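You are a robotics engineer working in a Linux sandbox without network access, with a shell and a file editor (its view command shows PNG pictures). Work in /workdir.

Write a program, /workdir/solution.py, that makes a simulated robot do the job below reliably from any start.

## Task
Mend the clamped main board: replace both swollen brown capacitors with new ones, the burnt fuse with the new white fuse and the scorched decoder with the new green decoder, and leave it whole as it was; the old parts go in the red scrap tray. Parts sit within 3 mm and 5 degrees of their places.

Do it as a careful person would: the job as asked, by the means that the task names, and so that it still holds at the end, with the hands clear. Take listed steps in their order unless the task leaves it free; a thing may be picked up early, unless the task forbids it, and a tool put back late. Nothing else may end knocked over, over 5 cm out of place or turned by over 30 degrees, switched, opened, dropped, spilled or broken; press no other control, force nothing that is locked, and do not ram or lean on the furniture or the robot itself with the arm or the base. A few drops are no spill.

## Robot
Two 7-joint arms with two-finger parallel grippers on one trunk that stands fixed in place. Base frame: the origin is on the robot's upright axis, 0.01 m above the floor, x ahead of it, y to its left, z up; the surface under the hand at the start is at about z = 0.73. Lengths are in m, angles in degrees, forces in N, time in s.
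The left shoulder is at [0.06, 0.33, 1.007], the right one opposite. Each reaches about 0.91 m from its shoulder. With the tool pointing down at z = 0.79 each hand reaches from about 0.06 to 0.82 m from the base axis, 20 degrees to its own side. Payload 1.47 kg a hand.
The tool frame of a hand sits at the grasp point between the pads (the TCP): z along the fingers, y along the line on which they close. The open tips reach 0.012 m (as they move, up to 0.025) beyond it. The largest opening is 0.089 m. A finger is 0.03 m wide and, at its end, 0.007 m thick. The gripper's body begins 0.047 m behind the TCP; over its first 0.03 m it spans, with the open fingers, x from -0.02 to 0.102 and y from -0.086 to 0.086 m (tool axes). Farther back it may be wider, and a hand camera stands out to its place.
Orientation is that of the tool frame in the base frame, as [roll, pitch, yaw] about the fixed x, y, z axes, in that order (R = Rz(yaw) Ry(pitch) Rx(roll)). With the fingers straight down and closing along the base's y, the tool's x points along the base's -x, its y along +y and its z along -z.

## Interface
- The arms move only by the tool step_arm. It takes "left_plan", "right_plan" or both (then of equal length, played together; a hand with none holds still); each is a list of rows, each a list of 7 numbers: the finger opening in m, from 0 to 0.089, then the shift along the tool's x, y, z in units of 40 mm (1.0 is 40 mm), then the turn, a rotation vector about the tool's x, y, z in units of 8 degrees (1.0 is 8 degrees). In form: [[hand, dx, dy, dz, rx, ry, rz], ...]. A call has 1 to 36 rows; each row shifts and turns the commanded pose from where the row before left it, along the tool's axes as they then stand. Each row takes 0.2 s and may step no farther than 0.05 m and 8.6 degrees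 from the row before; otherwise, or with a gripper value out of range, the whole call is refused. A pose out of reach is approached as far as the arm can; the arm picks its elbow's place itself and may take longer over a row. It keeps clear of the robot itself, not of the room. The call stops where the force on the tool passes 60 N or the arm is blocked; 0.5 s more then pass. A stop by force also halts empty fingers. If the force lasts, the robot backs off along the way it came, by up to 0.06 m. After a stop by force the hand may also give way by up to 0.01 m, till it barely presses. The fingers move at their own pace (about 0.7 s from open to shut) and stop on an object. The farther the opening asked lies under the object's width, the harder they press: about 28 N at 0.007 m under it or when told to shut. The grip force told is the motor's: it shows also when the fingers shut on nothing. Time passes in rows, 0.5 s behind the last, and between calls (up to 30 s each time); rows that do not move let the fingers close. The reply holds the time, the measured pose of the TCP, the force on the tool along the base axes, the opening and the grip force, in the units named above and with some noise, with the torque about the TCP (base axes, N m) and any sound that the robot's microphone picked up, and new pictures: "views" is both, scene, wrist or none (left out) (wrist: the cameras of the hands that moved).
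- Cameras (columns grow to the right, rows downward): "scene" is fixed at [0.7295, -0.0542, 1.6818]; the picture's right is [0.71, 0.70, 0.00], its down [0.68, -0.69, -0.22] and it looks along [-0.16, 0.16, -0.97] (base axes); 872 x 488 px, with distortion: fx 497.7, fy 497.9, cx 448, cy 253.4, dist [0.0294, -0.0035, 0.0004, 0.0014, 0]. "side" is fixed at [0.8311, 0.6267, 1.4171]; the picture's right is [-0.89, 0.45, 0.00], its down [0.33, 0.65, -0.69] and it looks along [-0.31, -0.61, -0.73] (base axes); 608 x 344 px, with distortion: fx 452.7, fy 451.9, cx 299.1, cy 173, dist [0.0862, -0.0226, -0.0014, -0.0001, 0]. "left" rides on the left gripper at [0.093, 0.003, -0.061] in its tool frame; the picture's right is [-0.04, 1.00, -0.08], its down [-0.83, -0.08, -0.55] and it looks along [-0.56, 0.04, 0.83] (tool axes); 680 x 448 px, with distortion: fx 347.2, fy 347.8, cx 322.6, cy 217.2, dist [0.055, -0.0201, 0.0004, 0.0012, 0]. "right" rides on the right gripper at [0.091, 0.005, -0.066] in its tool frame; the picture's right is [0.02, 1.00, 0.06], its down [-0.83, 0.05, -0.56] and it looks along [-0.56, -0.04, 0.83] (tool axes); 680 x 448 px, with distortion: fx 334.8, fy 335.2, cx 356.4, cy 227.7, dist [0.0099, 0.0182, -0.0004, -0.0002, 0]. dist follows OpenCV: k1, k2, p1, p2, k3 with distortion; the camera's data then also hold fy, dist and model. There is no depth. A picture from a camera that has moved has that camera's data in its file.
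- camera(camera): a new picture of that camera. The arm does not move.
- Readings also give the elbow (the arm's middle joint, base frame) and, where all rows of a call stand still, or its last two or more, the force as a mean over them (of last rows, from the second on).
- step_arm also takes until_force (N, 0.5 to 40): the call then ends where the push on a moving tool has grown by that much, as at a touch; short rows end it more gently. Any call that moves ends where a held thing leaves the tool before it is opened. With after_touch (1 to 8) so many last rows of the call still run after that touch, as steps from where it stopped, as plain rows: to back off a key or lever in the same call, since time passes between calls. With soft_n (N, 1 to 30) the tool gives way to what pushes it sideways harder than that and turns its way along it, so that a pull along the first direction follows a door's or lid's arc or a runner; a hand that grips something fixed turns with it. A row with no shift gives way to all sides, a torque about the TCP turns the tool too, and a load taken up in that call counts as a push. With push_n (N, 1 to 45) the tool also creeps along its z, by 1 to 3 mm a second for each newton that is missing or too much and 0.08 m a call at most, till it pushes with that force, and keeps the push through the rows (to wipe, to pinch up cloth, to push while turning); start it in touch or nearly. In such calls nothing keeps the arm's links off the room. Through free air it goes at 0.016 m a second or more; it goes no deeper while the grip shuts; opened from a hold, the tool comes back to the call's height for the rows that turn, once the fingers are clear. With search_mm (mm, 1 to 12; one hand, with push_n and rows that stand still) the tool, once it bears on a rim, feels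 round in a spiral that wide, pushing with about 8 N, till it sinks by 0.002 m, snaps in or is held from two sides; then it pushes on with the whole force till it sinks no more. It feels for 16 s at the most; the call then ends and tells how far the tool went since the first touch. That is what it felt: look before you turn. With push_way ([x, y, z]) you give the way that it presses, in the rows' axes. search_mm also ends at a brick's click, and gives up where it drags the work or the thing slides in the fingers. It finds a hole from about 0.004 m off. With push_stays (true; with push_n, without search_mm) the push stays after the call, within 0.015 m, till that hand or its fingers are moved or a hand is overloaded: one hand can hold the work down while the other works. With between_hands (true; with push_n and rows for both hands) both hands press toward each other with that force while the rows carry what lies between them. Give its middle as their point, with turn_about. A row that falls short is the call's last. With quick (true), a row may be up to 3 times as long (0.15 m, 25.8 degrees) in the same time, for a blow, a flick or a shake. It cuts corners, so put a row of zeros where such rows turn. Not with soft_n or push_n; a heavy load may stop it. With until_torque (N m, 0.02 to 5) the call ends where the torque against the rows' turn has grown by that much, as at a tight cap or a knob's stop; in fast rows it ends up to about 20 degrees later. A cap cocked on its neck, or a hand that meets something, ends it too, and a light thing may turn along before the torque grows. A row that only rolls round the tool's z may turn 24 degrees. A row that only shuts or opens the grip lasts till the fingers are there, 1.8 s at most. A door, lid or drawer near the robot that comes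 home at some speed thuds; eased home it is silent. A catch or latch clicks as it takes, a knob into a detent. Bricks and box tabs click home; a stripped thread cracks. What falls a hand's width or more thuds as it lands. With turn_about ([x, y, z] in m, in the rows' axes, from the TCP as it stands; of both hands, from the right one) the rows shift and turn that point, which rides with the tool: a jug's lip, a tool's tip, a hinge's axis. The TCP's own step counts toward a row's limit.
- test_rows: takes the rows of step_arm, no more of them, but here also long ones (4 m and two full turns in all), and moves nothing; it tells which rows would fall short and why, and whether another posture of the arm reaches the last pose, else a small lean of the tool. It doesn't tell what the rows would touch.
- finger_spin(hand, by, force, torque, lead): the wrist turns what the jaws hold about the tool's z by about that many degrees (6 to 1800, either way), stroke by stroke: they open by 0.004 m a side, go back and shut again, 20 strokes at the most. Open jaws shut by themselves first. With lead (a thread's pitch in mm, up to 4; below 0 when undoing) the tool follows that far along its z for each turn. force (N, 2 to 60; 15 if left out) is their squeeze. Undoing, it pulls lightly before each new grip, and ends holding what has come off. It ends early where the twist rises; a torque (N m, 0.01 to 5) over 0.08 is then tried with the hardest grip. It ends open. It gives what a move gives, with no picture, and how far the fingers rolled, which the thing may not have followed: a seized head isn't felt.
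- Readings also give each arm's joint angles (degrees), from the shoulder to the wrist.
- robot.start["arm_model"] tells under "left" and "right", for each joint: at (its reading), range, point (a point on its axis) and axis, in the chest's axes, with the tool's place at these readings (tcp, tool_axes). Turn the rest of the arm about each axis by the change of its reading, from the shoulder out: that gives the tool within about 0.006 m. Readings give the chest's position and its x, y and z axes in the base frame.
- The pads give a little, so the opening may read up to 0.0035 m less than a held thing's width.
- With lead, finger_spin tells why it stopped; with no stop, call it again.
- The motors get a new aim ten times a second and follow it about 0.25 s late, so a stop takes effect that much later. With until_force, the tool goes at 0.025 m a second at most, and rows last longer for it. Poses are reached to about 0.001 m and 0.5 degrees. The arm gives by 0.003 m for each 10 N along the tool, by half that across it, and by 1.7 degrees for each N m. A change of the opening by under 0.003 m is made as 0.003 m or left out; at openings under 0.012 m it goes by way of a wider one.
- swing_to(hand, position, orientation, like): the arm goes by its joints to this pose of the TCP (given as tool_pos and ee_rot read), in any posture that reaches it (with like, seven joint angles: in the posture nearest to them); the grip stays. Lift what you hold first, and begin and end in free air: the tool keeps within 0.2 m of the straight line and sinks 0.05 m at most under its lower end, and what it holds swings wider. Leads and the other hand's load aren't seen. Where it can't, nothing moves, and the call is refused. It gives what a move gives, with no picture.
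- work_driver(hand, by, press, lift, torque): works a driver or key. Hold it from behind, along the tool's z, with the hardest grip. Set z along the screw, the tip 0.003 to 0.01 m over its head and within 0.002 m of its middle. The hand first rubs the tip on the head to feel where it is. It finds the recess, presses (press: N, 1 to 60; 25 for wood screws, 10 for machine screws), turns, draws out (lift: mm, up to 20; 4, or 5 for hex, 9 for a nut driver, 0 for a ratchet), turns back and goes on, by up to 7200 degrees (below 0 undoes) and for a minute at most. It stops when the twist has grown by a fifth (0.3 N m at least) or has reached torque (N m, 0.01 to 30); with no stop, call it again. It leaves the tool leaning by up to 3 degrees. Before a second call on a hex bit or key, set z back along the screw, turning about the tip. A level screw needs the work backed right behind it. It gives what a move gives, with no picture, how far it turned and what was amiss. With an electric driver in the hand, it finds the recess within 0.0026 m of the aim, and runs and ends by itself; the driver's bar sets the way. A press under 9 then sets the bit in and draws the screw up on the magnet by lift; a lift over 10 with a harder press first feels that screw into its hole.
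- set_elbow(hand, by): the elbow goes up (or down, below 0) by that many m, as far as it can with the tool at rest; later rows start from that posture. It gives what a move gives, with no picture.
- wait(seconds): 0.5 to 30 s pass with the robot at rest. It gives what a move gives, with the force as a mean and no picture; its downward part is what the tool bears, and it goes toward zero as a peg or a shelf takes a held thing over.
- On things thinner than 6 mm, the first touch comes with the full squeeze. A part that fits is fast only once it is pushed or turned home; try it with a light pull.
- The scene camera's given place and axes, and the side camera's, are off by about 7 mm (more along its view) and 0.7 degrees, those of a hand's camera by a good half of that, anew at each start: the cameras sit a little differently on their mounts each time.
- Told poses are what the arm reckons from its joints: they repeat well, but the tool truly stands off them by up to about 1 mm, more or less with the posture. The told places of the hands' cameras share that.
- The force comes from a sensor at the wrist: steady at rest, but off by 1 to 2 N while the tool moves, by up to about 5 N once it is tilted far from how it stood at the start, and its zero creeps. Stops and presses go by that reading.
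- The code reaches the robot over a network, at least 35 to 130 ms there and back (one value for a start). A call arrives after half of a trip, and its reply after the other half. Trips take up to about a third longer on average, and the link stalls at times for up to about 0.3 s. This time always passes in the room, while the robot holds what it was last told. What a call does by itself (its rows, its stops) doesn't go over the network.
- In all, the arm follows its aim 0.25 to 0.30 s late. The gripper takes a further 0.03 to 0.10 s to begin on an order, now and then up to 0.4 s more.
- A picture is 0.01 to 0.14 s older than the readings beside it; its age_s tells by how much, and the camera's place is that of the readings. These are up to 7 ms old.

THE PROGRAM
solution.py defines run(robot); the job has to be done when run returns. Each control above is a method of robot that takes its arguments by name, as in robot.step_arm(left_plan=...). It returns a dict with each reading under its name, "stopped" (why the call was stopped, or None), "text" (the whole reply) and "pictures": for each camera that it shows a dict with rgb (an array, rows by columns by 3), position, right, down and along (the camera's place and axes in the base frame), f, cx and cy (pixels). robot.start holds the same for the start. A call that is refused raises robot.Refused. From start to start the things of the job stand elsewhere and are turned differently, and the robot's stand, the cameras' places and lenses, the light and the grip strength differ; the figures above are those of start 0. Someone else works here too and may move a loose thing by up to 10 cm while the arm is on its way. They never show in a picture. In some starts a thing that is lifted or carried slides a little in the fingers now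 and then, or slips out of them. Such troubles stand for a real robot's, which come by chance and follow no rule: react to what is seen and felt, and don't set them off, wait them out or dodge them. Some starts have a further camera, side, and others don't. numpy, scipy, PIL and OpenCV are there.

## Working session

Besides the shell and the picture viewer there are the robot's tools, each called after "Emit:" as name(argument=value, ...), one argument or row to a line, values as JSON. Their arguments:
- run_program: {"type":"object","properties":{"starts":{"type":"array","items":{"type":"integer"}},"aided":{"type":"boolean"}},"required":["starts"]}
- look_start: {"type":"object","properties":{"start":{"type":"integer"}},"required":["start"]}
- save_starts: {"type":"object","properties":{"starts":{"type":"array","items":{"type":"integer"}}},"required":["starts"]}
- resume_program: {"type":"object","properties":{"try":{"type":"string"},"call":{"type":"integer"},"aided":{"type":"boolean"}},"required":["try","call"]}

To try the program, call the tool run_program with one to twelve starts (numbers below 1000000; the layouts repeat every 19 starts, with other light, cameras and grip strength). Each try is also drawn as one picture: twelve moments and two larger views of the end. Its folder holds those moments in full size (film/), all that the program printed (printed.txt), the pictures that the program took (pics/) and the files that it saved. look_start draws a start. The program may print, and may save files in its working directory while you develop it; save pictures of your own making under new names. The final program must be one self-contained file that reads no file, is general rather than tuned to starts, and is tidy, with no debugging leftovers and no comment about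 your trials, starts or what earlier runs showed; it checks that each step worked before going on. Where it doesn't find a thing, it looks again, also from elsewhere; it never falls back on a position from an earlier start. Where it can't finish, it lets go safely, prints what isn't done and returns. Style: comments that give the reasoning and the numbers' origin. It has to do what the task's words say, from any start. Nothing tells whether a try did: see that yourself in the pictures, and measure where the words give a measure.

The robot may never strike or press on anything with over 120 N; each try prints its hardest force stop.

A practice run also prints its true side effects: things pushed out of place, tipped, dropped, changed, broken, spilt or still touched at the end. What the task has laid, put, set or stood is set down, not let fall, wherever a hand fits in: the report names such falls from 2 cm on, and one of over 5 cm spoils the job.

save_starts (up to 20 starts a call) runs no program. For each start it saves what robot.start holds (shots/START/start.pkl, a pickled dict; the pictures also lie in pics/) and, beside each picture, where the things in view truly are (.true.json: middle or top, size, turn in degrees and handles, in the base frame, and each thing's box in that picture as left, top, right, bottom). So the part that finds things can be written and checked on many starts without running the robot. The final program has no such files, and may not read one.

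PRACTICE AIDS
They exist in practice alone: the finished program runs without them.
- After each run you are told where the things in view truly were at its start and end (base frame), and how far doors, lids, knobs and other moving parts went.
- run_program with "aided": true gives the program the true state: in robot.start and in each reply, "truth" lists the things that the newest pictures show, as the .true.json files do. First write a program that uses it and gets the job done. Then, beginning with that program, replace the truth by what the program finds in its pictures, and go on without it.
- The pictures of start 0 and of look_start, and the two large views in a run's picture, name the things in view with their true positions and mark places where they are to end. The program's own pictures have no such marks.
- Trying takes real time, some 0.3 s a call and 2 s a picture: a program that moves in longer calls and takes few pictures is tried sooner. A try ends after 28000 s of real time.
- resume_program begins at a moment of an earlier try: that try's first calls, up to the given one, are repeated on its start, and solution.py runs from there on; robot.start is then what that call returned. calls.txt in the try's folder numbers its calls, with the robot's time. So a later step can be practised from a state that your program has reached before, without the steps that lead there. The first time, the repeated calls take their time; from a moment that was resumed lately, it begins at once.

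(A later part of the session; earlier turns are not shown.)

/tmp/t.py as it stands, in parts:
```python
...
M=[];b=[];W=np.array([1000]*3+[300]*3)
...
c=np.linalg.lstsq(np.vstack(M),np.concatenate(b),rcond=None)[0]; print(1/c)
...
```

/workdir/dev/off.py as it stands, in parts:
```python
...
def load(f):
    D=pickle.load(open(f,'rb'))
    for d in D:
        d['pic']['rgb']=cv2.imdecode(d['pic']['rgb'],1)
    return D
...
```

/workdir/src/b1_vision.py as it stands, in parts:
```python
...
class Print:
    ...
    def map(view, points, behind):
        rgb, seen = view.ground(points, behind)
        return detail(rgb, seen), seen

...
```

```bash
cd /workdir && W=170 ./lg 013_start3 162 290 a
```

```text
162:# >> fit_(seat:capacitor)
163:129 194.5 st L 1 [350.2 379.8 969.7] F [0.3 -0.1 0.1] w 88.9 
164:130 195.6 st R 2 [640 -247.6 866.9] F [0.1 0 -0.1] w 35.1 
165:131 197.5 sw R 0 [350 -380.3 970.6] F [0.2 0.1 0] w 35.1 [-9 -35 0 148 0 67 -9] 
166:132 199.8 sw L 0 [596.9 230.9 860.1] F [0 -0.2 1] w 88.9 [11 11 0 139 4 -4 -4] 
167:133 200.8 st L 2 [597.1 231.1 849.5] F [0 -0.4 1.1] w 88.9 
168:134 camera left
169:# spot_loose -> ((1.46 capacitor T([685.7 212.3 754] [-150 90 0])) (1.39 capacitor T([707.7 145.3 754] [-110 90 0])) (0.42 capacitor T([702.7 201.3 754] [-150 90 0]))
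170:135 203 st L 3 [535.1 261.6 849.4] F [0.1 -0.4 0.9] w 88.9 
171:136 camera left
172:# fit measure_loose [-1.4 0.5 7.4 0.4 1.2 -4.4] 0.93
173:# fit examine [-0.3 0.1 0 0 0 -0.2] 0.99
174:# examine -> T([684 212.9 762] [-90 -78 -125]) 2.0s
175:# choose_grip -> (left Grip(T([668.9 223.3 779.6] [180 0 145]) 20.8 c0.7) 0.008) 0.0s
176:# >> pick_up (capacitor T([684 212.9 762] [-90 -78 -125]) left Grip(T([668.9 223.3 779.6] [180 0 145]) 20.8 c0.7) 0.008)
177:137 205.2 st L 1 [535.6 261.7 849.2] F [0.3 -0.2 1.1] w 28.9 
178:138 206.3 st L 2 [535.7 261.9 870.4] F [0.1 -0.2 1.1] w 28.9 
179:139 210.1 sw L 0 [669.5 223 865.7] F [0 0.2 0.3] w 28.9 [11 34 -1 86 0 59 154] 
180:140 211.3 st L 3 [668.9 223.2 824.9] F [0.2 0.2 0.2] w 28.9 
181:141 camera left
182:# fit pick_up [-0.2 -0.2 0 0 0 0.2] 1.00
183:142 214.6 st L 13 [669.1 222.8 804.1] F [0.3 0 0.5] w 28.9 
184:# settle [0.4 -0.2 -0.3] [-0.1 0.1 -0.1]
185:143 217.8 st L 13 until_=3 [668.7 223 779.8] F [0.1 0.2 0.4] w 28.9 
186:144 219 st L 1 [668.7 223 779.8] F [0 0.2 0.3] w 21.1 
187:145 220.6 st L 5 [668.3 222.9 824.8] F [0.1 0.1 0.2] w 21.1 
188:# >> hand_over (left seat:capacitor)
189:146 221.8 st L 3 [668.3 223.3 871.5] F [0 0.2 -0.1] w 21.1 
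190:147 224.6 sw L 0 [429.5 -0.2 880.9] F [0.4 -0.5 -0.8] w 21.1 [26 4 4 135 73 38 60] 
191:148 225.6 st L 2 [430.1 0 866.8] F [0.1 -0.4 -0.4] w 21.1 
192:149 camera left
193:# fit measure_held [0.5 -0.1 -1.8 0.1 -3.7 -1.5 0 0 0] 1.00
194:# measure_held T([-17.9 -0.1 16] [104 74 -78])
195:150 226.9 st R 1 [349.7 -380.3 970.1] F [0.3 0.1 -0.2] w 35.1 
196:151 230.1 sw R 0 [431.8 -73.6 924.9] F [0.1 0 -0.2] w 35.1 [17 -6 2 138 56 48 114] 
197:152 camera right
198:# fit measure_held [-1 0 1.2 0.1 2.3 -0.1 -0.2 -1 0] 0.96
199:# measure_held T([-18.9 -0.2 17.2] [97 78 -84])
200:153 234.1 st R 14 [431.6 -56.6 900.9] F [0.2 0.2 -0.3] w 35.1 
201:154 237.1 st R 12 [430.4 -57 900.6] F [0.1 0.2 -0.2] w 35.1 
202:155 240.1 st R 12 [430.6 -57.1 900.6] F [0.3 0.1 -0.2] w 35.1 
203:# settle [-0.3 -0.3 -0.2] [0 0.1 -0.1]
204:156 241.5 st R 1 until_=4 [430.2 -43 885.9] F [0.5 0 -0.2] w 35.1 
205:157 242.5 st R 1 [430.1 -43 886.2] F [0 0.3 0.1] w 21.1 
206:158 243.9 st L 1 [430 -0.1 866.9] F [0.4 -0.5 -0.1] w 88.9 
207:# hand_over -> right 1.2s
208:# >> inspect (right)
209:159 camera right
210:160 247.3 st R 13 [430.6 -43.4 885.9] F [0.2 0.1 -0.2] w 21.1 
211:161 camera left
212:162 249.7 st R 9 [430.5 -43.2 885.6] F [0.2 0.1 -0.1] w 21.1 
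213:163 camera left
214:164 252.2 st R 9 [430.2 -43.3 885.8] F [0.2 0.1 -0.3] w 21.1 
215:165 camera left
216:# fit measure_held [-0.6 0 2.4 -0.2 -1.6 0.1 -0.1 1.9 1.3] 0.87
217:# measure_held T([-0.8 0 27.7] [179 1 122])
218:166 254.2 st R 2 [431.6 -77.9 922.4] F [0.1 0.2 -0.2] w 21.1 
219:167 255.3 st L 2 [429.6 -0.1 880.7] F [0.3 -0.3 -0.4] w 88.9 
220:168 257.7 sw L 0 [350 380 970.4] F [0.5 0.1 -0.1] w 88.9 [-9 -35 0 148 0 67 -9] 
221:# >> push_in (right seat:capacitor)
222:169 262.2 sw R 0 [626.2 49.8 891] F [0.3 0.2 -0.4] w 21.1 [32 47 1 61 0 70 0] 
223:170 263.4 st R 2 [626 50 871.2] F [0 0 -0.4] w 21.1 
224:171 camera right
225:# fit register [0 0 0.4 0 0.1 0] 0.95
226:# register T([598.6 -16 776.5] [0 0 -88]) 1.2994
227:172 267.2 st R 14 [625.6 50.2 838.3] F [0.3 0.1 -0.7] w 21.1 
228:# settle [0 0.4 0.6] [0 -0.1 -0.1]
229:173 269 st R 8 until_=3 [625.8 50.4 831.7] F [0.6 0.5 0.4] w 21.1 TOUCH 
230:174 269.8 st R 1 [625.6 50 832] F [2.3 2.5 1.7] w 21.1 
231:175 287 st R 3 push_n=15 search=3 [624.9 49.5 828] F [4.9 1.5 6.6] w 21.1 
232:176 287.8 st R 1 [625.2 49.7 827.9] F [2 0.4 7.7] w 21.1 
233:177 288.6 st R 1 [624.9 49.5 827.6] F [1.2 -0.5 12.4] w 21.1 
234:178 289.4 st R 1 [624.6 49 827.6] F [2.5 1.8 16.3] w 21.1 
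235:179 290.2 st R 1 [622.3 47.4 824.9] F [-0.5 -0.4 21.5] w 21.1 
236:180 291 st R 1 [623.3 48.2 824.8] F [-4.7 -3.1 9.4] w 21.1 
237:181 292.8 st R 6 [624 49.2 864.4] F [0.3 0.2 -0.7] w 21.1 
238:# push_in -> False 0.5s
239:# >> push_in (right seat:capacitor)
240:182 293.8 st R 1 [627.4 52.7 872] F [0.2 -0.1 -0.3] w 21.1 
241:183 camera right
242:# fit register [-0.2 0.1 0.5 0 0.2 0] 0.85
243:# register T([598.6 -16.3 776.5] [0 0 -88]) 1.2994
244:184 297.7 st R 14 [627.5 51.8 837.9] F [0.2 0.1 -0.3] w 21.1 
245:185 300.7 st R 12 [626.1 49.2 837.2] F [0.2 0.1 -0.5] w 21.1 
246:186 303.7 st R 12 [625.8 50 837.6] F [0.2 0.2 -0.2] w 21.1 
247:187 306.7 st R 12 [625.8 49.1 837.8] F [0.4 0.2 -0.5] w 21.1 
248:# settle [0.2 -0.4 0.1] [0 0 0.2]
249:188 308.9 st R 8 until_=3 [625.8 49.4 827.7] F [0.5 0.3 0.2] w 21.1 TOUCH 
250:189 309.7 st R 1 [625.5 49.3 827.6] F [1.4 0.1 3.9] w 21.1 
251:190 326.7 st R 3 push_n=15 search=3 [625.2 49.1 825.3] F [2.9 3.3 6.8] w 21.1 
252:191 327.5 st R 1 [625.4 49.2 825.3] F [0.8 1.5 8.8] w 21.1 
253:192 328.3 st R 1 [625.2 49.2 824.9] F [0.6 0.8 13] w 21.1 
254:193 329.1 st R 1 [624.4 49 824.8] F [3.9 2.4 15.7] w 21.1 
255:194 329.9 st R 1 [623.6 48.3 822.9] F [0.9 0.5 22] w 21.1 
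256:195 330.7 st R 1 [624.7 49.3 822.9] F [-3.8 -1.9 9.4] w 21.1 
257:196 332.5 st R 6 [625.6 49.5 862.3] F [0.5 0.2 -0.3] w 21.1 
258:# push_in -> False 0.5s
259:# >> push_in (right seat:capacitor)
260:197 333.5 st R 1 [627.9 50.6 871] F [0.4 0.1 -0.4] w 21.1 
261:198 camera right
262:# fit register [-0.2 0.4 0.5 0 0.2 0] 0.89
263:# register T([598.5 -16.1 776.5] [0 0 -88]) 1.2994
264:199 337.4 st R 14 [627.7 50.2 836.6] F [0.4 0.2 -0.3] w 21.1 
265:200 340.4 st R 12 [626 50 838.1] F [0.3 0.1 -0.3] w 21.1 
266:201 343.4 st R 12 [626.1 49.9 837.3] F [0.5 0.1 -0.3] w 21.1 
267:202 346.4 st R 12 [625.6 49.8 837.8] F [0.4 0.1 -0.3] w 21.1 
268:# settle [0 0.2 0.1] [-0.2 -0.3 0.2]
269:203 348.5 st R 8 until_=3 [625.3 49.7 826.1] F [0.1 -0.3 0.1] w 21.1 TOUCH 
270:204 349.3 st R 1 [624.6 49.1 825.7] F [1.3 1.7 3] w 21.1 
271:205 366.5 st R 3 push_n=15 search=3 [625.2 49.9 823.2] F [0.2 -2.8 9.1] w 21.1 
272:206 367.3 st R 1 [625.7 49.7 824] F [-1.7 -2.1 5.1] w 21.1 
273:207 369.1 st R 6 [625.8 50.8 866.3] F [0.3 0.2 -0.5] w 21.1 
274:# push_in -> False 0.5s
275:# FAILED in fit_the capacitor did not go in
276:# >> let_go ()
277:208 371 st L 6 [350 380.4 1030.3] F [-0.1 0 0] w 88.9 
278:209 372.8 st R 6 [625.5 50.2 926] F [0.3 0 -0.5] w 21.1 
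279:# >> set_aside (right -0.05)
280:210 373.9 st L 2 [350.1 380 970.3] F [0.1 -0.1 0] w 88.9 
281:211 376.6 sw R 0 [371.2 -68.9 988] F [0.6 0 -0.2] w 21.1 [39 -29 1 149 -1 35 3] 
282:212 camera right
283:213 378.6 sw R 0 [411.2 -11 885] F [0.5 0 -0.4] w 21.1 [58 16 1 115 -44 71 -1] 
284:214 379.8 st R 3 [411.6 -11.2 827.7] F [0.3 0.2 0] w 21.1 
285:215 381.9 st R 2 until_=3 [411.6 -11.9 790.1] F [0.6 0.1 -0.2] w 21.1 
286:216 384.1 st R 10 until_=3 [411.2 -10.5 777.3] F [0.5 0.2 0.2] w 21.1 TOUCH 
287:217 384.9 st R 1 [411.2 -10.6 777.3] F [0.3 0.4 0.2] w 21.1 
288:218 385.9 st R 1 [411.2 -11 778.1] F [1.2 -0.4 2] w 35.1 
289:219 387.1 st R 3 [411.5 -10.5 822.3] F [0.2 0.1 0] w 35.1 
290:# put_down -> T([423.8 -25.5 757.7] [-13 -44 -31]) 0.1s
```

View /workdir/runs/013_start3/film.png

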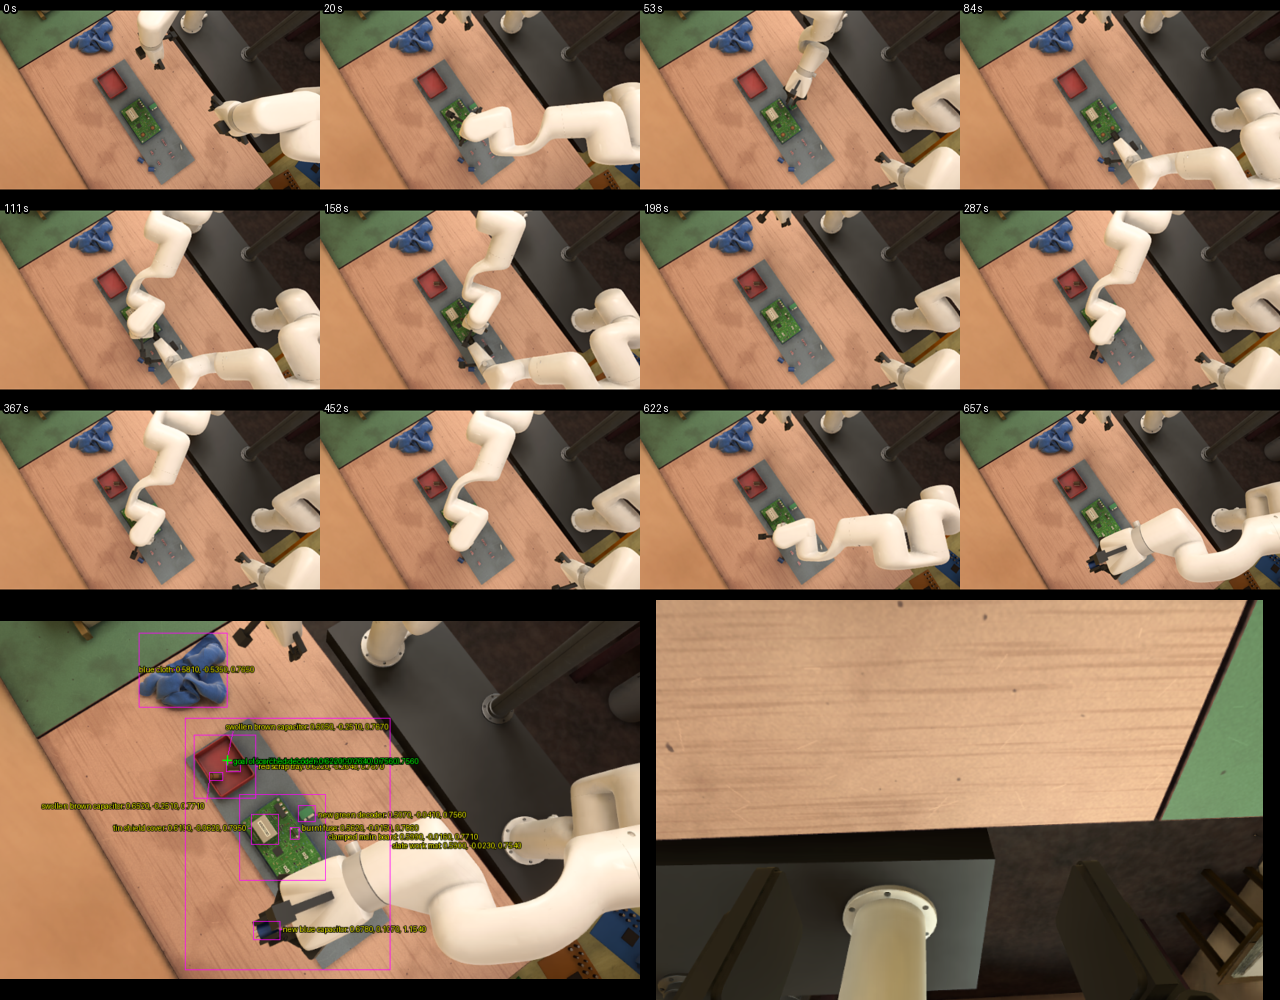

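```bash
cd /workdir && cat dev/off.py dev/r12.py; ls runs/013_start3/pics | grep png | tr '\n' ' '; grep -n camera runs/013_start3/log.txt | awk '{print NR": "$0}' | sed -n 20,60p | tr '\n' ';'
```

```text
import pickle,glob,sys,time
for f in sorted(glob.glob('/workdir/src/*.py')): exec(compile(open(f).read(),f,'exec'))
np.set_printoptions(precision=2,suppress=True,linewidth=190)
def load(f):
    D=pickle.load(open(f,'rb'))
    for d in D:
        d['pic']['rgb']=cv2.imdecode(d['pic']['rgb'],1)
    return D
def view(d,**k): return View(d['pic'],[b for t,w in d['hands'].values() for b in hand_boxes(t,w)[:-2]],**k)
def mont(ims,cols,scale=1,out='/workdir/pics/m.png'):
    ims=[cv2.resize(np.uint8(np.clip(i if i.ndim==3 else np.dstack([i]*3),0,255)),None,fx=scale,fy=scale,interpolation=cv2.INTER_CUBIC if scale>1 else cv2.INTER_AREA) for i in ims]
    h=max(i.shape[0] for i in ims); w=max(i.shape[1] for i in ims); rows=(len(ims)+cols-1)//cols
    M=np.zeros((rows*h,cols*w,3),np.uint8)
    for k,i in enumerate(ims): M[k//cols*h:k//cols*h+i.shape[0],k%cols*w:k%cols*w+i.shape[1]]=i
    cv2.imwrite(out,M[:,:,::-1])
def things(D,name):
    out={}
    for d in D:
        for t in d['truth'] or []:
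            if t['name']==name and 'centre' in t: out[tuple(t['centre'])]=t
    return list(out.values())
def old(f):
    r=pickle.load(open(f,'rb')); h=list(r['pictures'])[0]; st=r.get('state',r)
    return dict(cam=h,pic=r['pictures'][h],hands={n:(pose(Rotation.from_euler('xyz',st[n+'_ee_rot'],degrees=True).as_matrix(),st[n+'_tool_pos']),st[n+'_grip_width']) for n in('left','right')})
from off import *
import json,re
R='/workdir/runs/012_start4/'
st=pickle.load(open('../shots/4/start.pkl','rb'))
class Rb: start=st; Refused=Exception
J=Repair(Rb); B=J.bench
B.board=pose(turn(Z,-92),[.6177,-.0261,.774]); B.k=1.2865; B.mat=pose(turn(Z,-89),[.6166,-.0173,.7493]); B.tray=pose(turn(Z,92),[.6465,-.2542,.7493]); B.tray_size=B.TRAY*B.k
ns=[int(l.split()[0]) for l in open(R+'log.txt') if ' camera ' in l]; fs=sorted(glob.glob(R+'pics/*.png'))[4:]
cor=dict(left=[.4,4.2,4.3,.1,-.4,-.3],right=[-3.2,-1.3,-5.9,-.1,0,-.3])
def V(n):
    f=fs[ns.index(n)]; p=json.load(open(f[:-3]+'json')); p['rgb']=cv2.imread(f)[:,:,::-1]; h=f[:-4].split('_')[-1]; a=J.arms[h=='right']
    return View(p,hand_boxes(View(p).t@inverse(a.eye),OPEN)[:-2],np.array(cor[h]))
if __name__=='__main__':
  print(ns[:16]); ims=[]
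  for n in(ns[7],ns[13],132,248):
    v=V(n); im=np.uint8(v.rgb).copy()
    for s,kind,t in B.spot_loose(v,v.t[:3,3],*((0.3,0.0015) if n<100 else (0.13,0.001))):
        p=np.int32(v.project(t[:3,3])); cv2.circle(im,tuple(p.tolist()),12,(255,255,0)); cv2.putText(im,'%s%.1f'%(kind.name[4],s),tuple((p+12).tolist()),0,0.5,(255,255,0))
    ims.append(im)
  mont(ims,2)
000_left.png 000_right.png 000_scene.png 000_side.png 004_scene.png 006_left.png 010_left.png 013_left.png 019_left.png 024_left.png 028_left.png 030_left.png 036_right.png 039_right.png 045_right.png 052_right.png 055_right.png 058_right.png 064_left.png 073_right.png 101_right.png 116_left.png 124_right.png 147_right.png 161_left.png 163_left.png 169_left.png 178_left.png 181_right.png 189_right.png 192_left.png 194_left.png 196_left.png 203_right.png 216_right.png 233_right.png 249_right.png 262_right.png 264_right.png 270_left.png 278_left.png 281_right.png 288_right.png 290_left.png 292_left.png 294_left.png 301_right.png 315_right.png 322_right.png 332_right.png 345_right.png 347_right.png 352_right.png 361_right.png 364_left.png 370_left.png 372_right.png 374_right.png 376_right.png 385_left.png 399_left.png 405_left.png 20: 153:122 camera right;21: 168:134 camera left;22: 171:136 camera left;23: 181:141 camera left;24: 192:149 camera left;25: 197:152 camera right;26: 209:159 camera right;27: 211:161 camera left;28: 213:163 camera left;29: 215:165 camera left;30: 224:171 camera right;31: 241:183 camera right;32: 261:198 camera right;33: 282:212 camera right;34: 296:224 camera right;35: 299:226 camera right;36: 309:231 camera left;37: 320:239 camera left;38: 325:242 camera right;39: 336:248 camera right;40: 338:250 camera left;41: 340:252 camera left;42: 342:254 camera left;43: 351:260 camera right;44: 369:273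 camera right;45: 381:280 camera right;46: 397:289 camera right;47: 411:301 camera right;48: 414:303 camera right;49: 424:308 camera right;50: 435:316 camera right;51: 440:319 camera left;52: 451:325 camera left;53: 453:327 camera right;54: 455:329 camera right;55: 457:331 camera right;56: 468:338 camera left;57: 486:351 camera left;58: 497:357 camera left;
```

```bash
cd /workdir && cat > dev/pp.py <<'E'
import sys,glob,cv2,numpy as np
# pp.py RUN n[:x0,y0,x1,y1] ...   montage of the pictures of log calls n
R=sorted(glob.glob('/workdir/runs/'+sys.argv[1]+'*'))[0]+'/'
ns=[int(l.split()[0]) for l in open(R+'log.txt') if ' camera ' in l and l[0]!='#']; fs=[f for f in sorted(glob.glob(R+'pics/*.png'),key=lambda f:int(f.split('/')[-1].split('_')[0])) if not f.split('/')[-1].startswith('000')]
ims=[]
for a in sys.argv[2:]:
    n,*c=a.split(':'); im=cv2.imread(fs[ns.index(int(n))])
    if c: x0,y0,x1,y1=map(int,c[0].split(',')); im=im[y0:y1,x0:x1]
    s=min(500/im.shape[1],340/im.shape[0]); im=cv2.resize(im,None,fx=s,fy=s,interpolation=cv2.INTER_CUBIC if s>1 else cv2.INTER_AREA); cv2.putText(im,n,(3,14),0,.5,(0,255,255)); ims.append(im)
cols=min(3,len(ims)) if len(ims)!=4 else 2
h=max(i.shape[0] for i in ims); w=max(i.shape[1] for i in ims); M=np.zeros(((len(ims)+cols-1)//cols*h,cols*w,3),np.uint8)
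for k,i in enumerate(ims): M[k//cols*h:k//cols*h+i.shape[0],k%cols*w:k%cols*w+i.shape[1]]=i
cv2.imwrite('/workdir/pics/m.png',M)
E
python dev/pp.py 013_start3 134:200,80,500,300 161:220,150,460,330 163:220,150,460,330 165:220,150,460,330 171:230,120,500,340 198:230,120,500,340
```

```text
(no output)
```

View /workdir/pics/m.png

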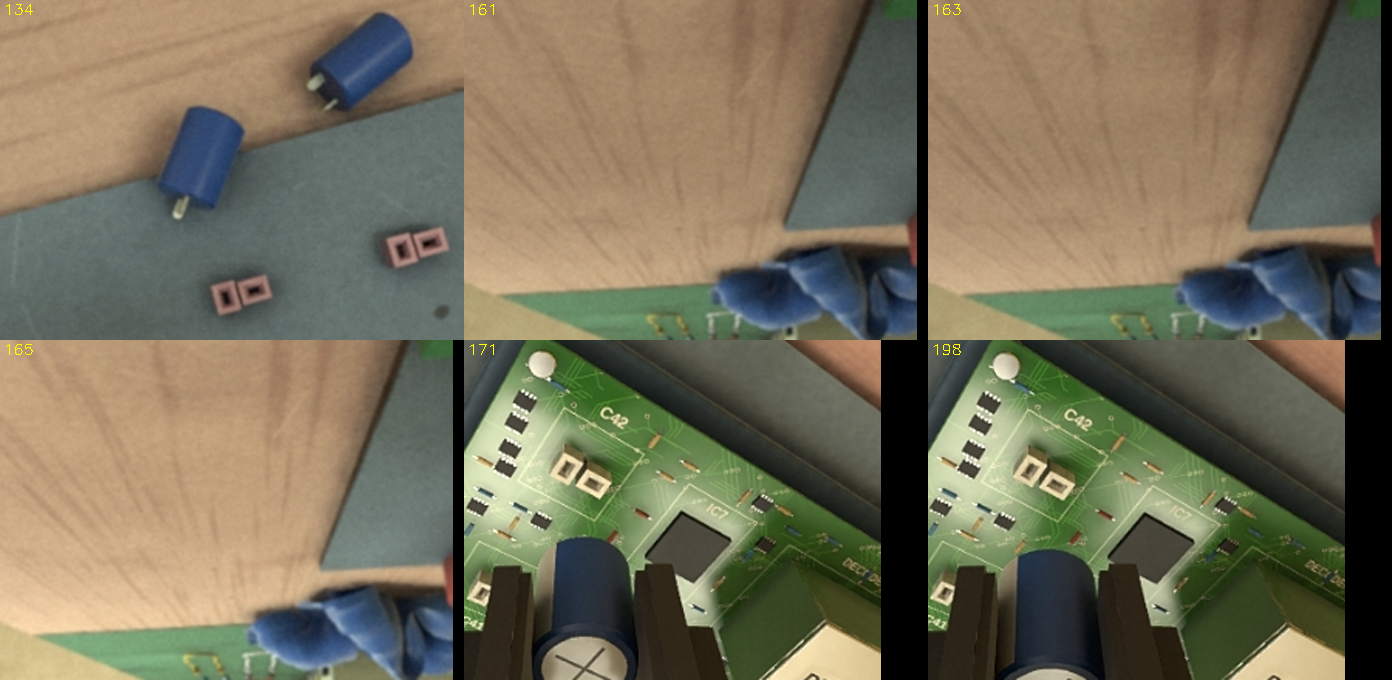

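```bash
cd /workdir && W=140 ./lg 013_start3 61 100 a | grep -v camera | tail -22;  W=140 ./lg 013_start3 352 366 a;  W=140 ./lg 013_start3 470 483 a; W=200 ./lg 013_start3 507 525 a
```

```text
79:60 96.1 st R 15 [624.1 45.1 824.2] F [0.1 0 0.2] w 34.7 
80:61 99.1 st R 12 [623.8 46.3 824.1] F [0.1 0.2 0.1] w 34.7 
81:62 102.1 st R 12 [624.1 45.1 824.1] F [0.1 0.1 0.1] w 34.7 
82:63 105.1 st R 12 [623.9 46 824.2] F [0.1 0.2 0] w 34.7 
83:# settle [0 0.4 0.2] [-0.1 -0.1 -0.2]
84:64 106.1 st R 1 [623.8 45.9 824.3] F [0.4 0.1 0.1] w 21.5 
85:65 107 st R 1 [623.8 45.9 824.3] F [0.4 0.2 0.1] w 21.5 
86:66 107.8 st R 1 [623.9 45.8 824.3] F [-1.5 -0.8 -2.7] w 21.5 
87:67 108.5 st R 1 [624 45.8 824.4] F [-2.2 -0.6 -6] w 21.5 
88:68 109.3 st R 1 [624 45.8 824.4] F [-2.3 -0.5 -9] w 21.5 
89:69 110.2 st R 1 [623.9 45.8 824.4] F [-0.6 -0.8 -11.5] w 21.5 
90:70 111 st R 1 [623.8 45.9 824.5] F [1.4 -0.5 -14.1] w 21.5 
91:71 111.8 st L 1 [579.2 89.5 795.3] F [0.7 -2 23.1] w 0 
92:72 112.6 st R 1 [624.2 45.9 825.3] F [-0.7 -0.3 -15.7] w 21.5 
93:73 113.4 st L 1 [579.2 89.5 795.2] F [1.6 -1.4 25.6] w 0 
94:74 114.2 st R 1 [630.5 48.5 845.3] F [1 -0.9 0.4] w 21.5 pop
95:75 116 st R 6 [623.8 45.6 869.5] F [0.1 0 0] w 21.5 
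96:76 116.8 st L 1 [581.9 89.2 795.7] F [-1.9 2.2 1.5] w 0 
97:77 119.2 st L 8 [541.3 133.3 963.7] F [0.4 -0.1 -0.6] w 0 
98:78 121.4 sw L 0 [361.3 321.3 1070] F [0.5 0 0.5] w 0 [1 -34 0 131 0 83 1] 
99:79 123.2 st L 6 [350 379.9 969.6] F [0 0 0.6] w 0 
100:# >> scrap (right)
352:# fit register [0.1 0.4 -0.4 0 -0.1 0.1] 1.00
353:# register T([599 -16.8 776.5] [0 0 -88]) 1.2994
354:261 457.1 st R 14 [625.3 49.9 835.2] F [0.4 0.1 -0.3] w 21.5 
355:# settle [0 0.3 -0.2] [0.1 -0.3 0.2]
356:262 458.7 st R 8 until_=3 [625.2 50.8 830.9] F [0.7 0.5 0.3] w 21.5 TOUCH 
357:263 459.5 st R 1 [625 50.4 831] F [2.2 2.6 1.8] w 21.5 
358:264 476.7 st R 3 push_n=15 search=3 [626.4 51.7 827.1] F [0.4 0.9 8.3] w 21.1 
359:265 477.6 st R 1 [626.3 51.8 827.1] F [0.2 0.5 9.5] w 21.1 
360:266 478.4 st R 1 [625.9 51.6 827.1] F [2.4 0.7 12.2] w 21.1 
361:267 479.2 st R 1 [625.6 51.6 827.2] F [2.5 1.7 17.1] w 21.1 
362:268 480 st R 1 [625.2 51.1 826.7] F [3.1 1.7 22.1] w 21.1 
363:269 480.8 st R 1 [619.3 50.8 810.2] F [0.7 3 12.5] w 21.1 
364:270 481.6 st R 1 [619.7 51.3 810.3] F [-2.8 -0.1 5.1] w 21.1 
365:271 483.4 st R 6 [620.8 50.9 851.4] F [0.5 -0.1 -0.4] w 21.1 
366:# push_in -> False 0.5s
470:# register T([598.4 -16.3 776.5] [0 0 -88]) 1.2994
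471:339 599.4 st L 14 [625.6 49.2 838] F [-0.1 0.3 -0.2] w 21.1 
472:# settle [0.4 -0.1 0.4] [0 -0.1 0.2]
473:340 601 st L 8 until_=3 [626 49.6 832.2] F [-0.1 0.4 0.9] w 21.1 TOUCH 
474:341 601.8 st L 1 [625.7 49.6 832.1] F [1.8 0.7 3.1] w 21.1 
475:342 619 st L 3 push_n=15 search=3 [625.1 50.3 828.7] F [-3.5 -0.3 10.3] w 21.1 
476:343 619.8 st L 1 [625.2 50.3 828.7] F [-0.9 0.3 9.5] w 21.1 
477:344 620.6 st L 1 [624.7 50.6 828.8] F [1.3 -1.2 13.5] w 21.1 
478:345 621.4 st L 1 [624.6 50.7 828.4] F [0.2 0.2 19.2] w 21.1 
479:346 622.2 st L 1 [623 51.5 825.6] F [0.7 -0.3 21.7] w 21.1 
480:347 623.1 st L 1 [618.2 54.7 814.9] F [-1.9 1.7 19.1] w 21.1 
481:348 623.9 st L 1 [618.7 54.6 815.2] F [-2.6 2.2 7.2] w 21.1 
482:349 625.7 st L 6 [619.3 54.4 856.5] F [0 0.1 0] w 21.1 
483:# push_in -> False 0.6s
507:# >> let_go ()
508:362 651 st L 6 [624.9 49 927.9] F [-0.4 0.2 -0.3] w 21.1 
509:363 652.8 st R 6 [349.8 -380.4 1029.7] F [0.3 0.1 -0.3] w 88.9 
510:# >> set_aside (left 0.05)
511:364 653.8 st R 2 [350.4 -380.1 970] F [0 -0.2 0] w 88.9 
512:# REFUSED swing_to it found no way there; nothing moved
513:365 657 st L 12 [663.1 107.4 1162.9] F [-0.5 -0.1 1.3] w 21.1 
514:# REFUSED swing_to it found no way there; nothing moved
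515:# FAILED in set_aside a move of the left arm was refused (it found no way there; nothing moved)
516:# Traceback (most recent call last):
517: File "solution.py", line 1616, in attempt
518: step(*arguments)
519: ~~~~^^^^^^^^^^^^
520: File "solution.py", line 1688, in g
521: try: r=f(*a,**k)
522: ~^^^^^^^^
523: File "solution.py", line 1595, in fit_new
524: raise Failed("the %s did not go in" % seat.new.name)
525:<run_path>.Failed: the capacitor did not go in
```

```bash
cd /workdir && grep -n -E ">>|FAILED|REFUSED|snap|pop|thud" runs/013_start1/log.txt | cut -c1-130 | sed 's/  */ /g'; echo; grep -n -E ">>|FAILED|REFUSED|snap|pop|thud" runs/013_start2/log.txt | cut -c1-130| sed 's/  */ /g'
```

```text
1:# >> survey ()
58:# >> remove (seat:capacitor)
91:71 110.5 st R 1 [642.0 -30.5 838.5] F [0.3 0.2 -0.2] w 21.6 pop
97:# >> scrap (right)
110:# >> remove (seat:capacitor)
141:111 167.3 st R 1 [582.5 -33.3 835.6] F [0.0 0.1 0.0] w 21.6 pop
147:# >> scrap (right)
160:# >> fit_new (seat:capacitor)
176:# >> pick_up (new capacitor T([656.6 84.8 762.5] [90.0 -82.0 83.0]) left Grip(T([664.6 83.8 783.8] [180.0 -20.0 -7.0]) 20.9 c0
188:# >> set_aside (left 0.05 .)
218:# >> pick_up (new capacitor T([418.1 49.9 754.5] [-90.0 -68.0 -139.0]) right Grip(T([406.0 63.7 772.1] [180.0 0.0 131.0]) 20.9
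230:# >> hand_over (right seat:capacitor)
249:# >> inspect (left)
262:# >> push_in (left seat:capacitor)
280:204 335.9 st L 1 [639.4 -26.2 819.6] F [6.6 -2.7 25.6] w 21.1 snap
285:# >> fit_new (seat:capacitor)
296:# >> pick_up (new capacitor T([671.9 144.5 758.4] [-70.0 -85.0 94.0]) left Grip(T([659.7 139.2 783.9] [180.0 22.0 24.0]) 20.8 
308:# >> set_aside (left 0.05 .)
331:# >> pick_up (new capacitor T([406.3 -30.7 751.6] [95.0 -78.0 -71.0]) right Grip(T([422.7 -23.3 769.5] [180.0 -1.0 24.0]) 20.9
344:# >> hand_over (right seat:capacitor)
363:# >> inspect (left)
376:# >> push_in (left seat:capacitor)
390:280 471.8 st L 1 [581.2 -29.6 824.6] F [2.6 -2.5 19.2] w 21.6 snap
395:# >> remove (seat:fuse)
419:301 499.8 st R 1 [580.3 -97.9 818.5] F [-1.0 0.6 1.8] w 5.5 pop
424:# >> scrap (right)
426:# REFUSED swing_to it found no way there; nothing moved
438:# >> fit_new (seat:fuse)
453:# FAILED in fit_new the new fuse cannot be gripped where it lies
454:# >> let_go ()
457:# >> fit_new (seat:fuse)
470:# FAILED in fit_new the new fuse cannot be gripped where it lies
471:# >> let_go ()
474:# >> fit_new (seat:fuse)
486:# FAILED in fit_new the new fuse cannot be gripped where it lies
487:# >> let_go ()
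490:# >> remove (seat:cover)
517:364 593.2 st R 1 [637.9 -148.9 822.0] F [-0.4 0.1 -0.6] w 41.6 pop
522:# >> set_aside (right -0.17)
534:# >> remove (seat:decoder)
560:398 645.8 st R 1 [636.7 -148.3 821.8] F [-2.9 -0.6 -1.8] w 7.9 pop
565:# >> scrap (right)
567:# REFUSED swing_to it found no way there; nothing moved
580:# >> fit_new (seat:decoder)
593:# >> pick_up (new decoder T([473.4 -6.6 750.8] [96.0 5.0 -163.0]) left Grip(T([472.3 -10.6 777.3] [-175.0 14.0 -72.0]) 39.1 c1
606:# >> set_aside (left 0.05 .)
630:# >> pick_up (new decoder T([415.7 19.9 746.1] [97.0 -4.0 -164.0]) left Grip(T([418.5 17.6 772.7] [176.0 13.0 -75.0]) 39.1 c1.
642:# >> set_aside (left 0.05 .)
667:# >> pick_up (new decoder T([417.3 23.2 748.0] [90.0 -0.0 -164.0]) left Grip(T([421.5 8.9 769.0] [180.0 0.0 -74.0]) 39.1 c0.6)
679:# >> hand_over (left seat:decoder)
698:# >> inspect (right)
711:# >> push_in (right seat:decoder)
712:# REFUSED swing_to it found no way there; nothing moved
714:# REFUSED swing_to it found no way there; nothing moved
715:# FAILED in push_in a move of the right arm was refused (it found no way there; nothing moved)
716:# >> let_go ()
719:# >> set_aside (right -0.05)
721:# REFUSED swing_to it found no way there; nothing moved
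725:# REFUSED swing_to it found no way there; nothing moved
735:# >> fit_new (seat:decoder)
747:# >> pick_up (new decoder T([388.3 -57.4 748.0] [-90.0 -0.0 -115.0]) right Grip(T([374.7 -51.1 769.0] [-180.0 -0.0 155.0]) 39.
759:# >> hand_over (right seat:decoder)
779:# >> inspect (left)
792:# >> push_in (left seat:decoder)
793:# FAILED in push_in a place is out of the left arm's reach

1:# >> survey ()
61:# >> remove (seat:capacitor)
87:67 103.4 st R 1 [682.4 50.6 823.5] F [-0.2 -0.8 0.4] w 20.4 pop
92:# >> scrap (right)
104:# >> remove (seat:capacitor)
131:101 151.8 st R 1 [628.0 54.8 825.9] F [0.2 0.1 0.0] w 20.4 pop
137:# >> scrap (right)
150:# >> fit_new (seat:capacitor)
165:# >> pick_up (new capacitor T([798.3 135.8 747.6] [90.0 -84.0 93.0]) left Grip(T([811.6 136.5 772.7] [180.0 -20.0 3.0]) 19.8 c
177:# >> set_aside (left 0.05 .)
209:# >> pick_up (new capacitor T([481.5 51.4 747.6] [-90.0 -84.0 53.0]) left Grip(T([495.7 40.8 765.2] [180.0 0.0 -37.0]) 19.8 c0
224:# >> hand_over (left seat:capacitor)
231:# FAILED in hand_over the new capacitor cannot be handed over as it is held
232:# >> let_go ()
235:# >> set_aside (left 0.05)
246:# >> fit_new (seat:capacitor)
267:# >> pick_up (new capacitor T([479.3 49.4 748.4] [161.0 -74.0 168.0]) left Grip(T([489.8 42.8 770.0] [180.0 -15.0 -32.0]) 19.8
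280:# >> hand_over (left seat:capacitor)
287:# FAILED in hand_over the new capacitor cannot be handed over as it is held
288:# >> let_go ()
291:# >> set_aside (left 0.05)
302:# >> fit_new (seat:capacitor)
312:# >> pick_up (new capacitor T([480.2 50.4 749.9] [-68.0 -80.0 34.0]) left Grip(T([495.6 39.7 766.3] [180.0 4.0 -35.0]) 19.9 c0
324:# >> hand_over (left seat:capacitor)
342:# >> inspect (right)
355:# >> push_in (right seat:capacitor)
366:247 387.0 st R 3 push_n=15 search=3 [682.7 54.9 818.2] F [0.5 0.7 0.9] w 20.4 stopped in row 3 (right hand): it sank and bears
371:# >> fit_new (seat:capacitor)
384:# >> pick_up (new capacitor T([819.8 247.2 747.6] [90.0 -88.0 -109.0]) left Grip(T([819.0 247.5 769.1] [180.0 -40.0 -19.0]) 19
394:# >> set_aside (left 0.05 .)
418:# >> pick_up (new capacitor T([481.1 49.5 747.6] [-90.0 -82.0 111.0]) right Grip(T([497.6 55.8 765.2] [180.0 0.0 21.0]) 19.9 c
434:# >> hand_over (right seat:capacitor)
452:# >> inspect (left)
465:# >> push_in (left seat:capacitor)
476:321 508.7 st L 3 push_n=15 search=3 [631.4 54.8 818.0] F [1.3 -1.0 0.1] w 20.9 stopped in row 3 (left hand): it sank and bears
481:# >> remove (seat:fuse)
514:351 543.3 st R 1 [625.7 -7.9 815.6] F [0.4 -0.2 0.8] w 5.6 pop
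519:# >> scrap (right)
532:# >> fit_new (seat:fuse)
555:# >> pick_up (new fuse T([656.0 330.4 748.1] [-0.0 0.0 43.0]) left Grip(T([656.0 330.4 770.0] [180.0 0.0 43.0]) 5.6 c0.0) 0.01
569:# >> set_aside (left 0.05 .)
675:# FAILED in put_down there is no room to put the new fuse down
676:# >> let_go ()
679:# >> set_aside (left 0.05)
691:# >> fit_new (seat:fuse)
704:# >> pick_up (new fuse T([481.9 49.7 740.5] [0.0 0.0 3.0]) left Grip(T([481.9 49.7 762.3] [180.0 0.0 3.0]) 5.6 c0.0) 0.014)
719:# >> set_aside (left 0.05 .)
825:# FAILED in put_down there is no room to put the new fuse down
826:# >> let_go ()
829:# >> set_aside (left 0.05)
841:# >> fit_new (seat:fuse)
854:# >> pick_up (new fuse T([480.3 49.7 740.5] [0.0 -0.0 4.0]) right Grip(T([480.3 49.7 762.3] [180.0 -0.0 4.0]) 5.6 c0.0) 0.014)
871:# >> set_aside (right -0.05 .)
983:# FAILED in put_down there is no room to put the new fuse down
```

```bash
cd /workdir && tail -5 runs/013_start3/calls.txt | cut -c1-300; for r in "3 463 469" "1 420 432" "1 561 572" "1 679 730" "1 759 793"; do set -- $r; echo "-- $r"; W=150 ./lg 013_start$1 $2 $3 a | grep -E " sw |REFUSED|>>|FAILED|measure_held T| st . [0-9]+ \[" | sed 's/ F \[[^]]*\]//' ; done
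```

```text
361 649.1 s step_arm
362 651.0 s step_arm
363 652.8 s step_arm
364 653.8 s step_arm
365 657.0 s step_arm
-- 3 463 469
463:# >> push_in (left seat:capacitor)
464:# REFUSED swing_to it found no way there; nothing moved
465:335 590.7 st L 15 [723.6 62.8 974.7] w 21.1 
466:336 594.3 sw L 0 [625.9 49.7 890.6] w 21.1 [24 34 2 81 -1 62 -2] 
467:337 595.5 st L 2 [625.3 50.3 871.3] w 21.1 
-- 1 420 432
420:302 501.9 st R 7 [576.7 -98.9 858.6] w 5.5 
421:303 502.7 st L 1 [562.5 7.3 798.2] w 0 
422:304 504.2 st L 4 [562.7 6.2 864.3] w 0 
423:305 506.5 sw L 0 [350 379.9 969.7] w 0 [-9 -35 0 148 0 67 -9] 
424:# >> scrap (right)
425:306 507.6 st R 2 [577.1 -99.2 871.6] w 5.5 
426:# REFUSED swing_to it found no way there; nothing moved
427:307 510.3 st R 10 [583.9 -251.3 859.9] w 5.5 
428:308 512.4 sw R 0 [567.9 -353.8 905.1] w 5.5 [3 -1 -5 145 1 1 -2] 
431:310 514.1 st R 4 [654.7 -384 830.4] w 5.5 
-- 1 561 572
561:399 648.6 st R 7 [636.2 -148 863.6] w 7.9 
562:400 649.4 st L 1 [614.9 -89 800.9] w 0 
563:401 650.9 st L 4 [615.8 -88.8 866.2] w 0 
564:402 653.2 sw L 0 [349.8 380.2 970.5] w 0 [-9 -35 0 148 0 67 -9] 
565:# >> scrap (right)
566:403 654.2 st R 2 [636.9 -148.4 883.6] w 7.9 
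567:# REFUSED swing_to it found no way there; nothing moved
568:404 657 st R 10 [628.8 -264 885.2] w 7.9 
569:405 658.9 sw R 0 [568.2 -354.9 905.5] w 7.9 [2 -1 -4 145 2 1 -3] 
572:407 662 sw R 0 [659.3 -390.8 883] w 7.9 [-12 34 0 83 20 69 64] 
-- 1 679 730
679:# >> hand_over (left seat:decoder)
680:482 769.2 st L 3 [421.5 9.3 866.9] w 39.6 
681:483 772.5 sw L 0 [430.1 -0.1 881.7] w 39.6 [30 4 0 135 73 39 61] 
682:484 773.5 st L 2 [430.4 0.4 867.7] w 39.6 
685:# measure_held T([-14 -0.2 20.7] [-101 0 90])
686:486 775.1 st R 1 [350.5 -380.2 969.4] w 21.6 
687:487 778.7 sw R 0 [430.5 -64.7 923.5] w 21.6 [37 19 -27 111 -126 -56 -21] 
690:# measure_held T([-15.3 -0.3 20.3] [-90 0 90])
691:489 782.2 st R 14 [431.1 -54.8 895.1] w 21.6 
692:490 785.2 st R 12 [430.1 -55.1 894.3] w 21.6 
695:492 787.6 st R 1 [430 -41.7 880.3] w 7.9 
696:493 788.9 st L 1 [430 0.2 866.7] w 88.4 
698:# >> inspect (right)
700:495 790.2 st R 3 [429.5 -41.1 880.9] w 7.9 
702:497 792.7 st R 9 [430.1 -41.3 880.2] w 7.9 
704:499 795.1 st R 9 [429.8 -41.3 880.5] w 7.9 
707:# measure_held T([0.8 -0.1 23.9] [179 0 180])
708:501 796.5 st R 2 [430.3 -77.1 915.6] w 7.9 
709:502 797.5 st L 2 [430.3 0 882] w 88.4 
710:503 799.9 sw L 0 [350.1 380.3 970] w 88.4 [-9 -35 0 148 0 67 -9] 
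711:# >> push_in (right seat:decoder)
712:# REFUSED swing_to it found no way there; nothing moved
713:504 803.4 st R 13 [720.1 -107.6 953.9] w 7.9 
714:# REFUSED swing_to it found no way there; nothing moved
715:# FAILED in push_in a move of the right arm was refused (it found no way there; nothing moved)
716:# >> let_go ()
717:505 805.3 st L 6 [349.7 380.1 1030.5] w 88.4 
718:506 807.1 st R 6 [705 -112.2 1005.5] w 7.9 
719:# >> set_aside (right -0.05)
720:507 808.1 st L 2 [350.2 380.2 970.3] w 88.4 
721:# REFUSED swing_to it found no way there; nothing moved
722:508 810.9 st R 10 [564.3 -117.9 979.3] w 7.9 
723:509 813.7 sw R 0 [352.2 -117.4 916.4] w 7.9 [-12 -23 30 149 -126 -27 117] 
725:# REFUSED swing_to it found no way there; nothing moved
726:511 816 st R 7 [443.4 -7.4 917.2] w 7.9 
727:512 818.3 sw R 0 [357.3 -39.2 891.2] w 7.9 [76 20 1 131 -70 89 63] 
728:513 819.5 st R 3 [357.6 -39.1 844.9] w 7.9 
-- 1 759 793
759:# >> hand_over (right seat:decoder)
760:534 856.3 st R 3 [374 -50.5 866.7] w 39.6 
761:535 861.1 sw R 0 [430.3 0.4 881.5] w 39.6 [27 4 3 135 73 39 61] 
762:536 862.2 st R 2 [430.3 0 867.2] w 39.6 
765:# measure_held T([-13.8 -0.1 21.6] [102 0 -90])
766:538 863.7 st L 1 [350 380.2 970.1] w 21.1 
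767:539 865.6 sw L 0 [425.6 64.2 922.4] w 21.1 [29 -12 1 146 51 28 -7] 
770:# measure_held T([-13.6 -0.2 21.3] [99 0 -90])
771:541 869.1 st L 14 [426.1 49.5 897.1] w 21.1 
772:542 872.1 st L 12 [425.1 49.4 895.9] w 21.1 
773:543 875.1 st L 12 [425.3 49.7 897.2] w 21.1 
776:545 877.5 st L 1 [425.8 38 880.9] w 9.9 
777:546 878.7 st R 1 [430.6 0 867.3] w 88.9 
779:# >> inspect (left)
781:548 880.2 st L 3 [425.6 37.9 881] w 7.9 
783:550 882.7 st L 9 [425.8 37.7 880.5] w 7.9 
785:552 885.2 st L 9 [425.6 38.4 880.6] w 7.9 
788:# measure_held T([0.8 -0.4 22.2] [-180 -10 0])
789:554 886.5 st L 2 [416.5 67.1 920.1] w 7.9 
790:555 887.6 st R 2 [430.4 0.1 881.3] w 88.9 
791:556 889.8 sw R 0 [350.1 -380.8 970.3] w 88.9 [-9 -35 0 148 0 67 -9] 
792:# >> push_in (left seat:decoder)
793:# FAILED in push_in a place is out of the left arm's reach
```

```bash
cd /workdir && python - <<'E'
import pickle,numpy as np
np.set_printoptions(precision=3,suppress=True,linewidth=190)
s=pickle.load(open('shots/3/start.pkl','rb'))
m=s['arm_model']['left']
for k,v in m.items(): print(k,np.array(v).tolist() if k in('at','range') else np.round(np.array(v),3).tolist())
print(s['arm_model']['right']['range'])
E
```

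```text
at [50.19, -25.82, -14.91, 119.27, -6.44, 85.8, -142.9]
range [[-175.0, 175.0], [-116.0, 118.0], [-175.0, 175.0], [-3.0, 181.0], [-175.0, 175.0], [-95.0, 178.0], [-175.0, 175.0]]
point [[0.06, 0.33, 0.0], [0.06, 0.33, 0.0], [-0.022, 0.428, 0.264], [0.018, 0.402, 0.286], [0.3, 0.199, 0.338], [0.3, 0.199, 0.338], [0.36, 0.153, 0.241]]
axis [[0.0, 0.0, -1.0], [0.768, 0.64, 0.0], [0.279, -0.335, -0.9], [0.594, 0.796, -0.112], [-0.794, 0.603, 0.073], [0.604, 0.797, -0.0], [-0.0, 0.0, 1.0]]Traceback (most recent call last):
    return bound(*args, **kwds)
numpy._core._exceptions._UFuncOutputCastingError: Cannot cast ufunc 'multiply' output from dtype('float64') to dtype('bool') with casting rule 'same_kind'

During handling of the above exception, another exception occurred:

Traceback (most recent call last):
  File "<stdin>", line 5, in <module>
numpy._core._exceptions._UFuncOutputCastingError: Cannot cast ufunc 'multiply' output from dtype('float64') to dtype('bool') with casting rule 'same_kind'
```

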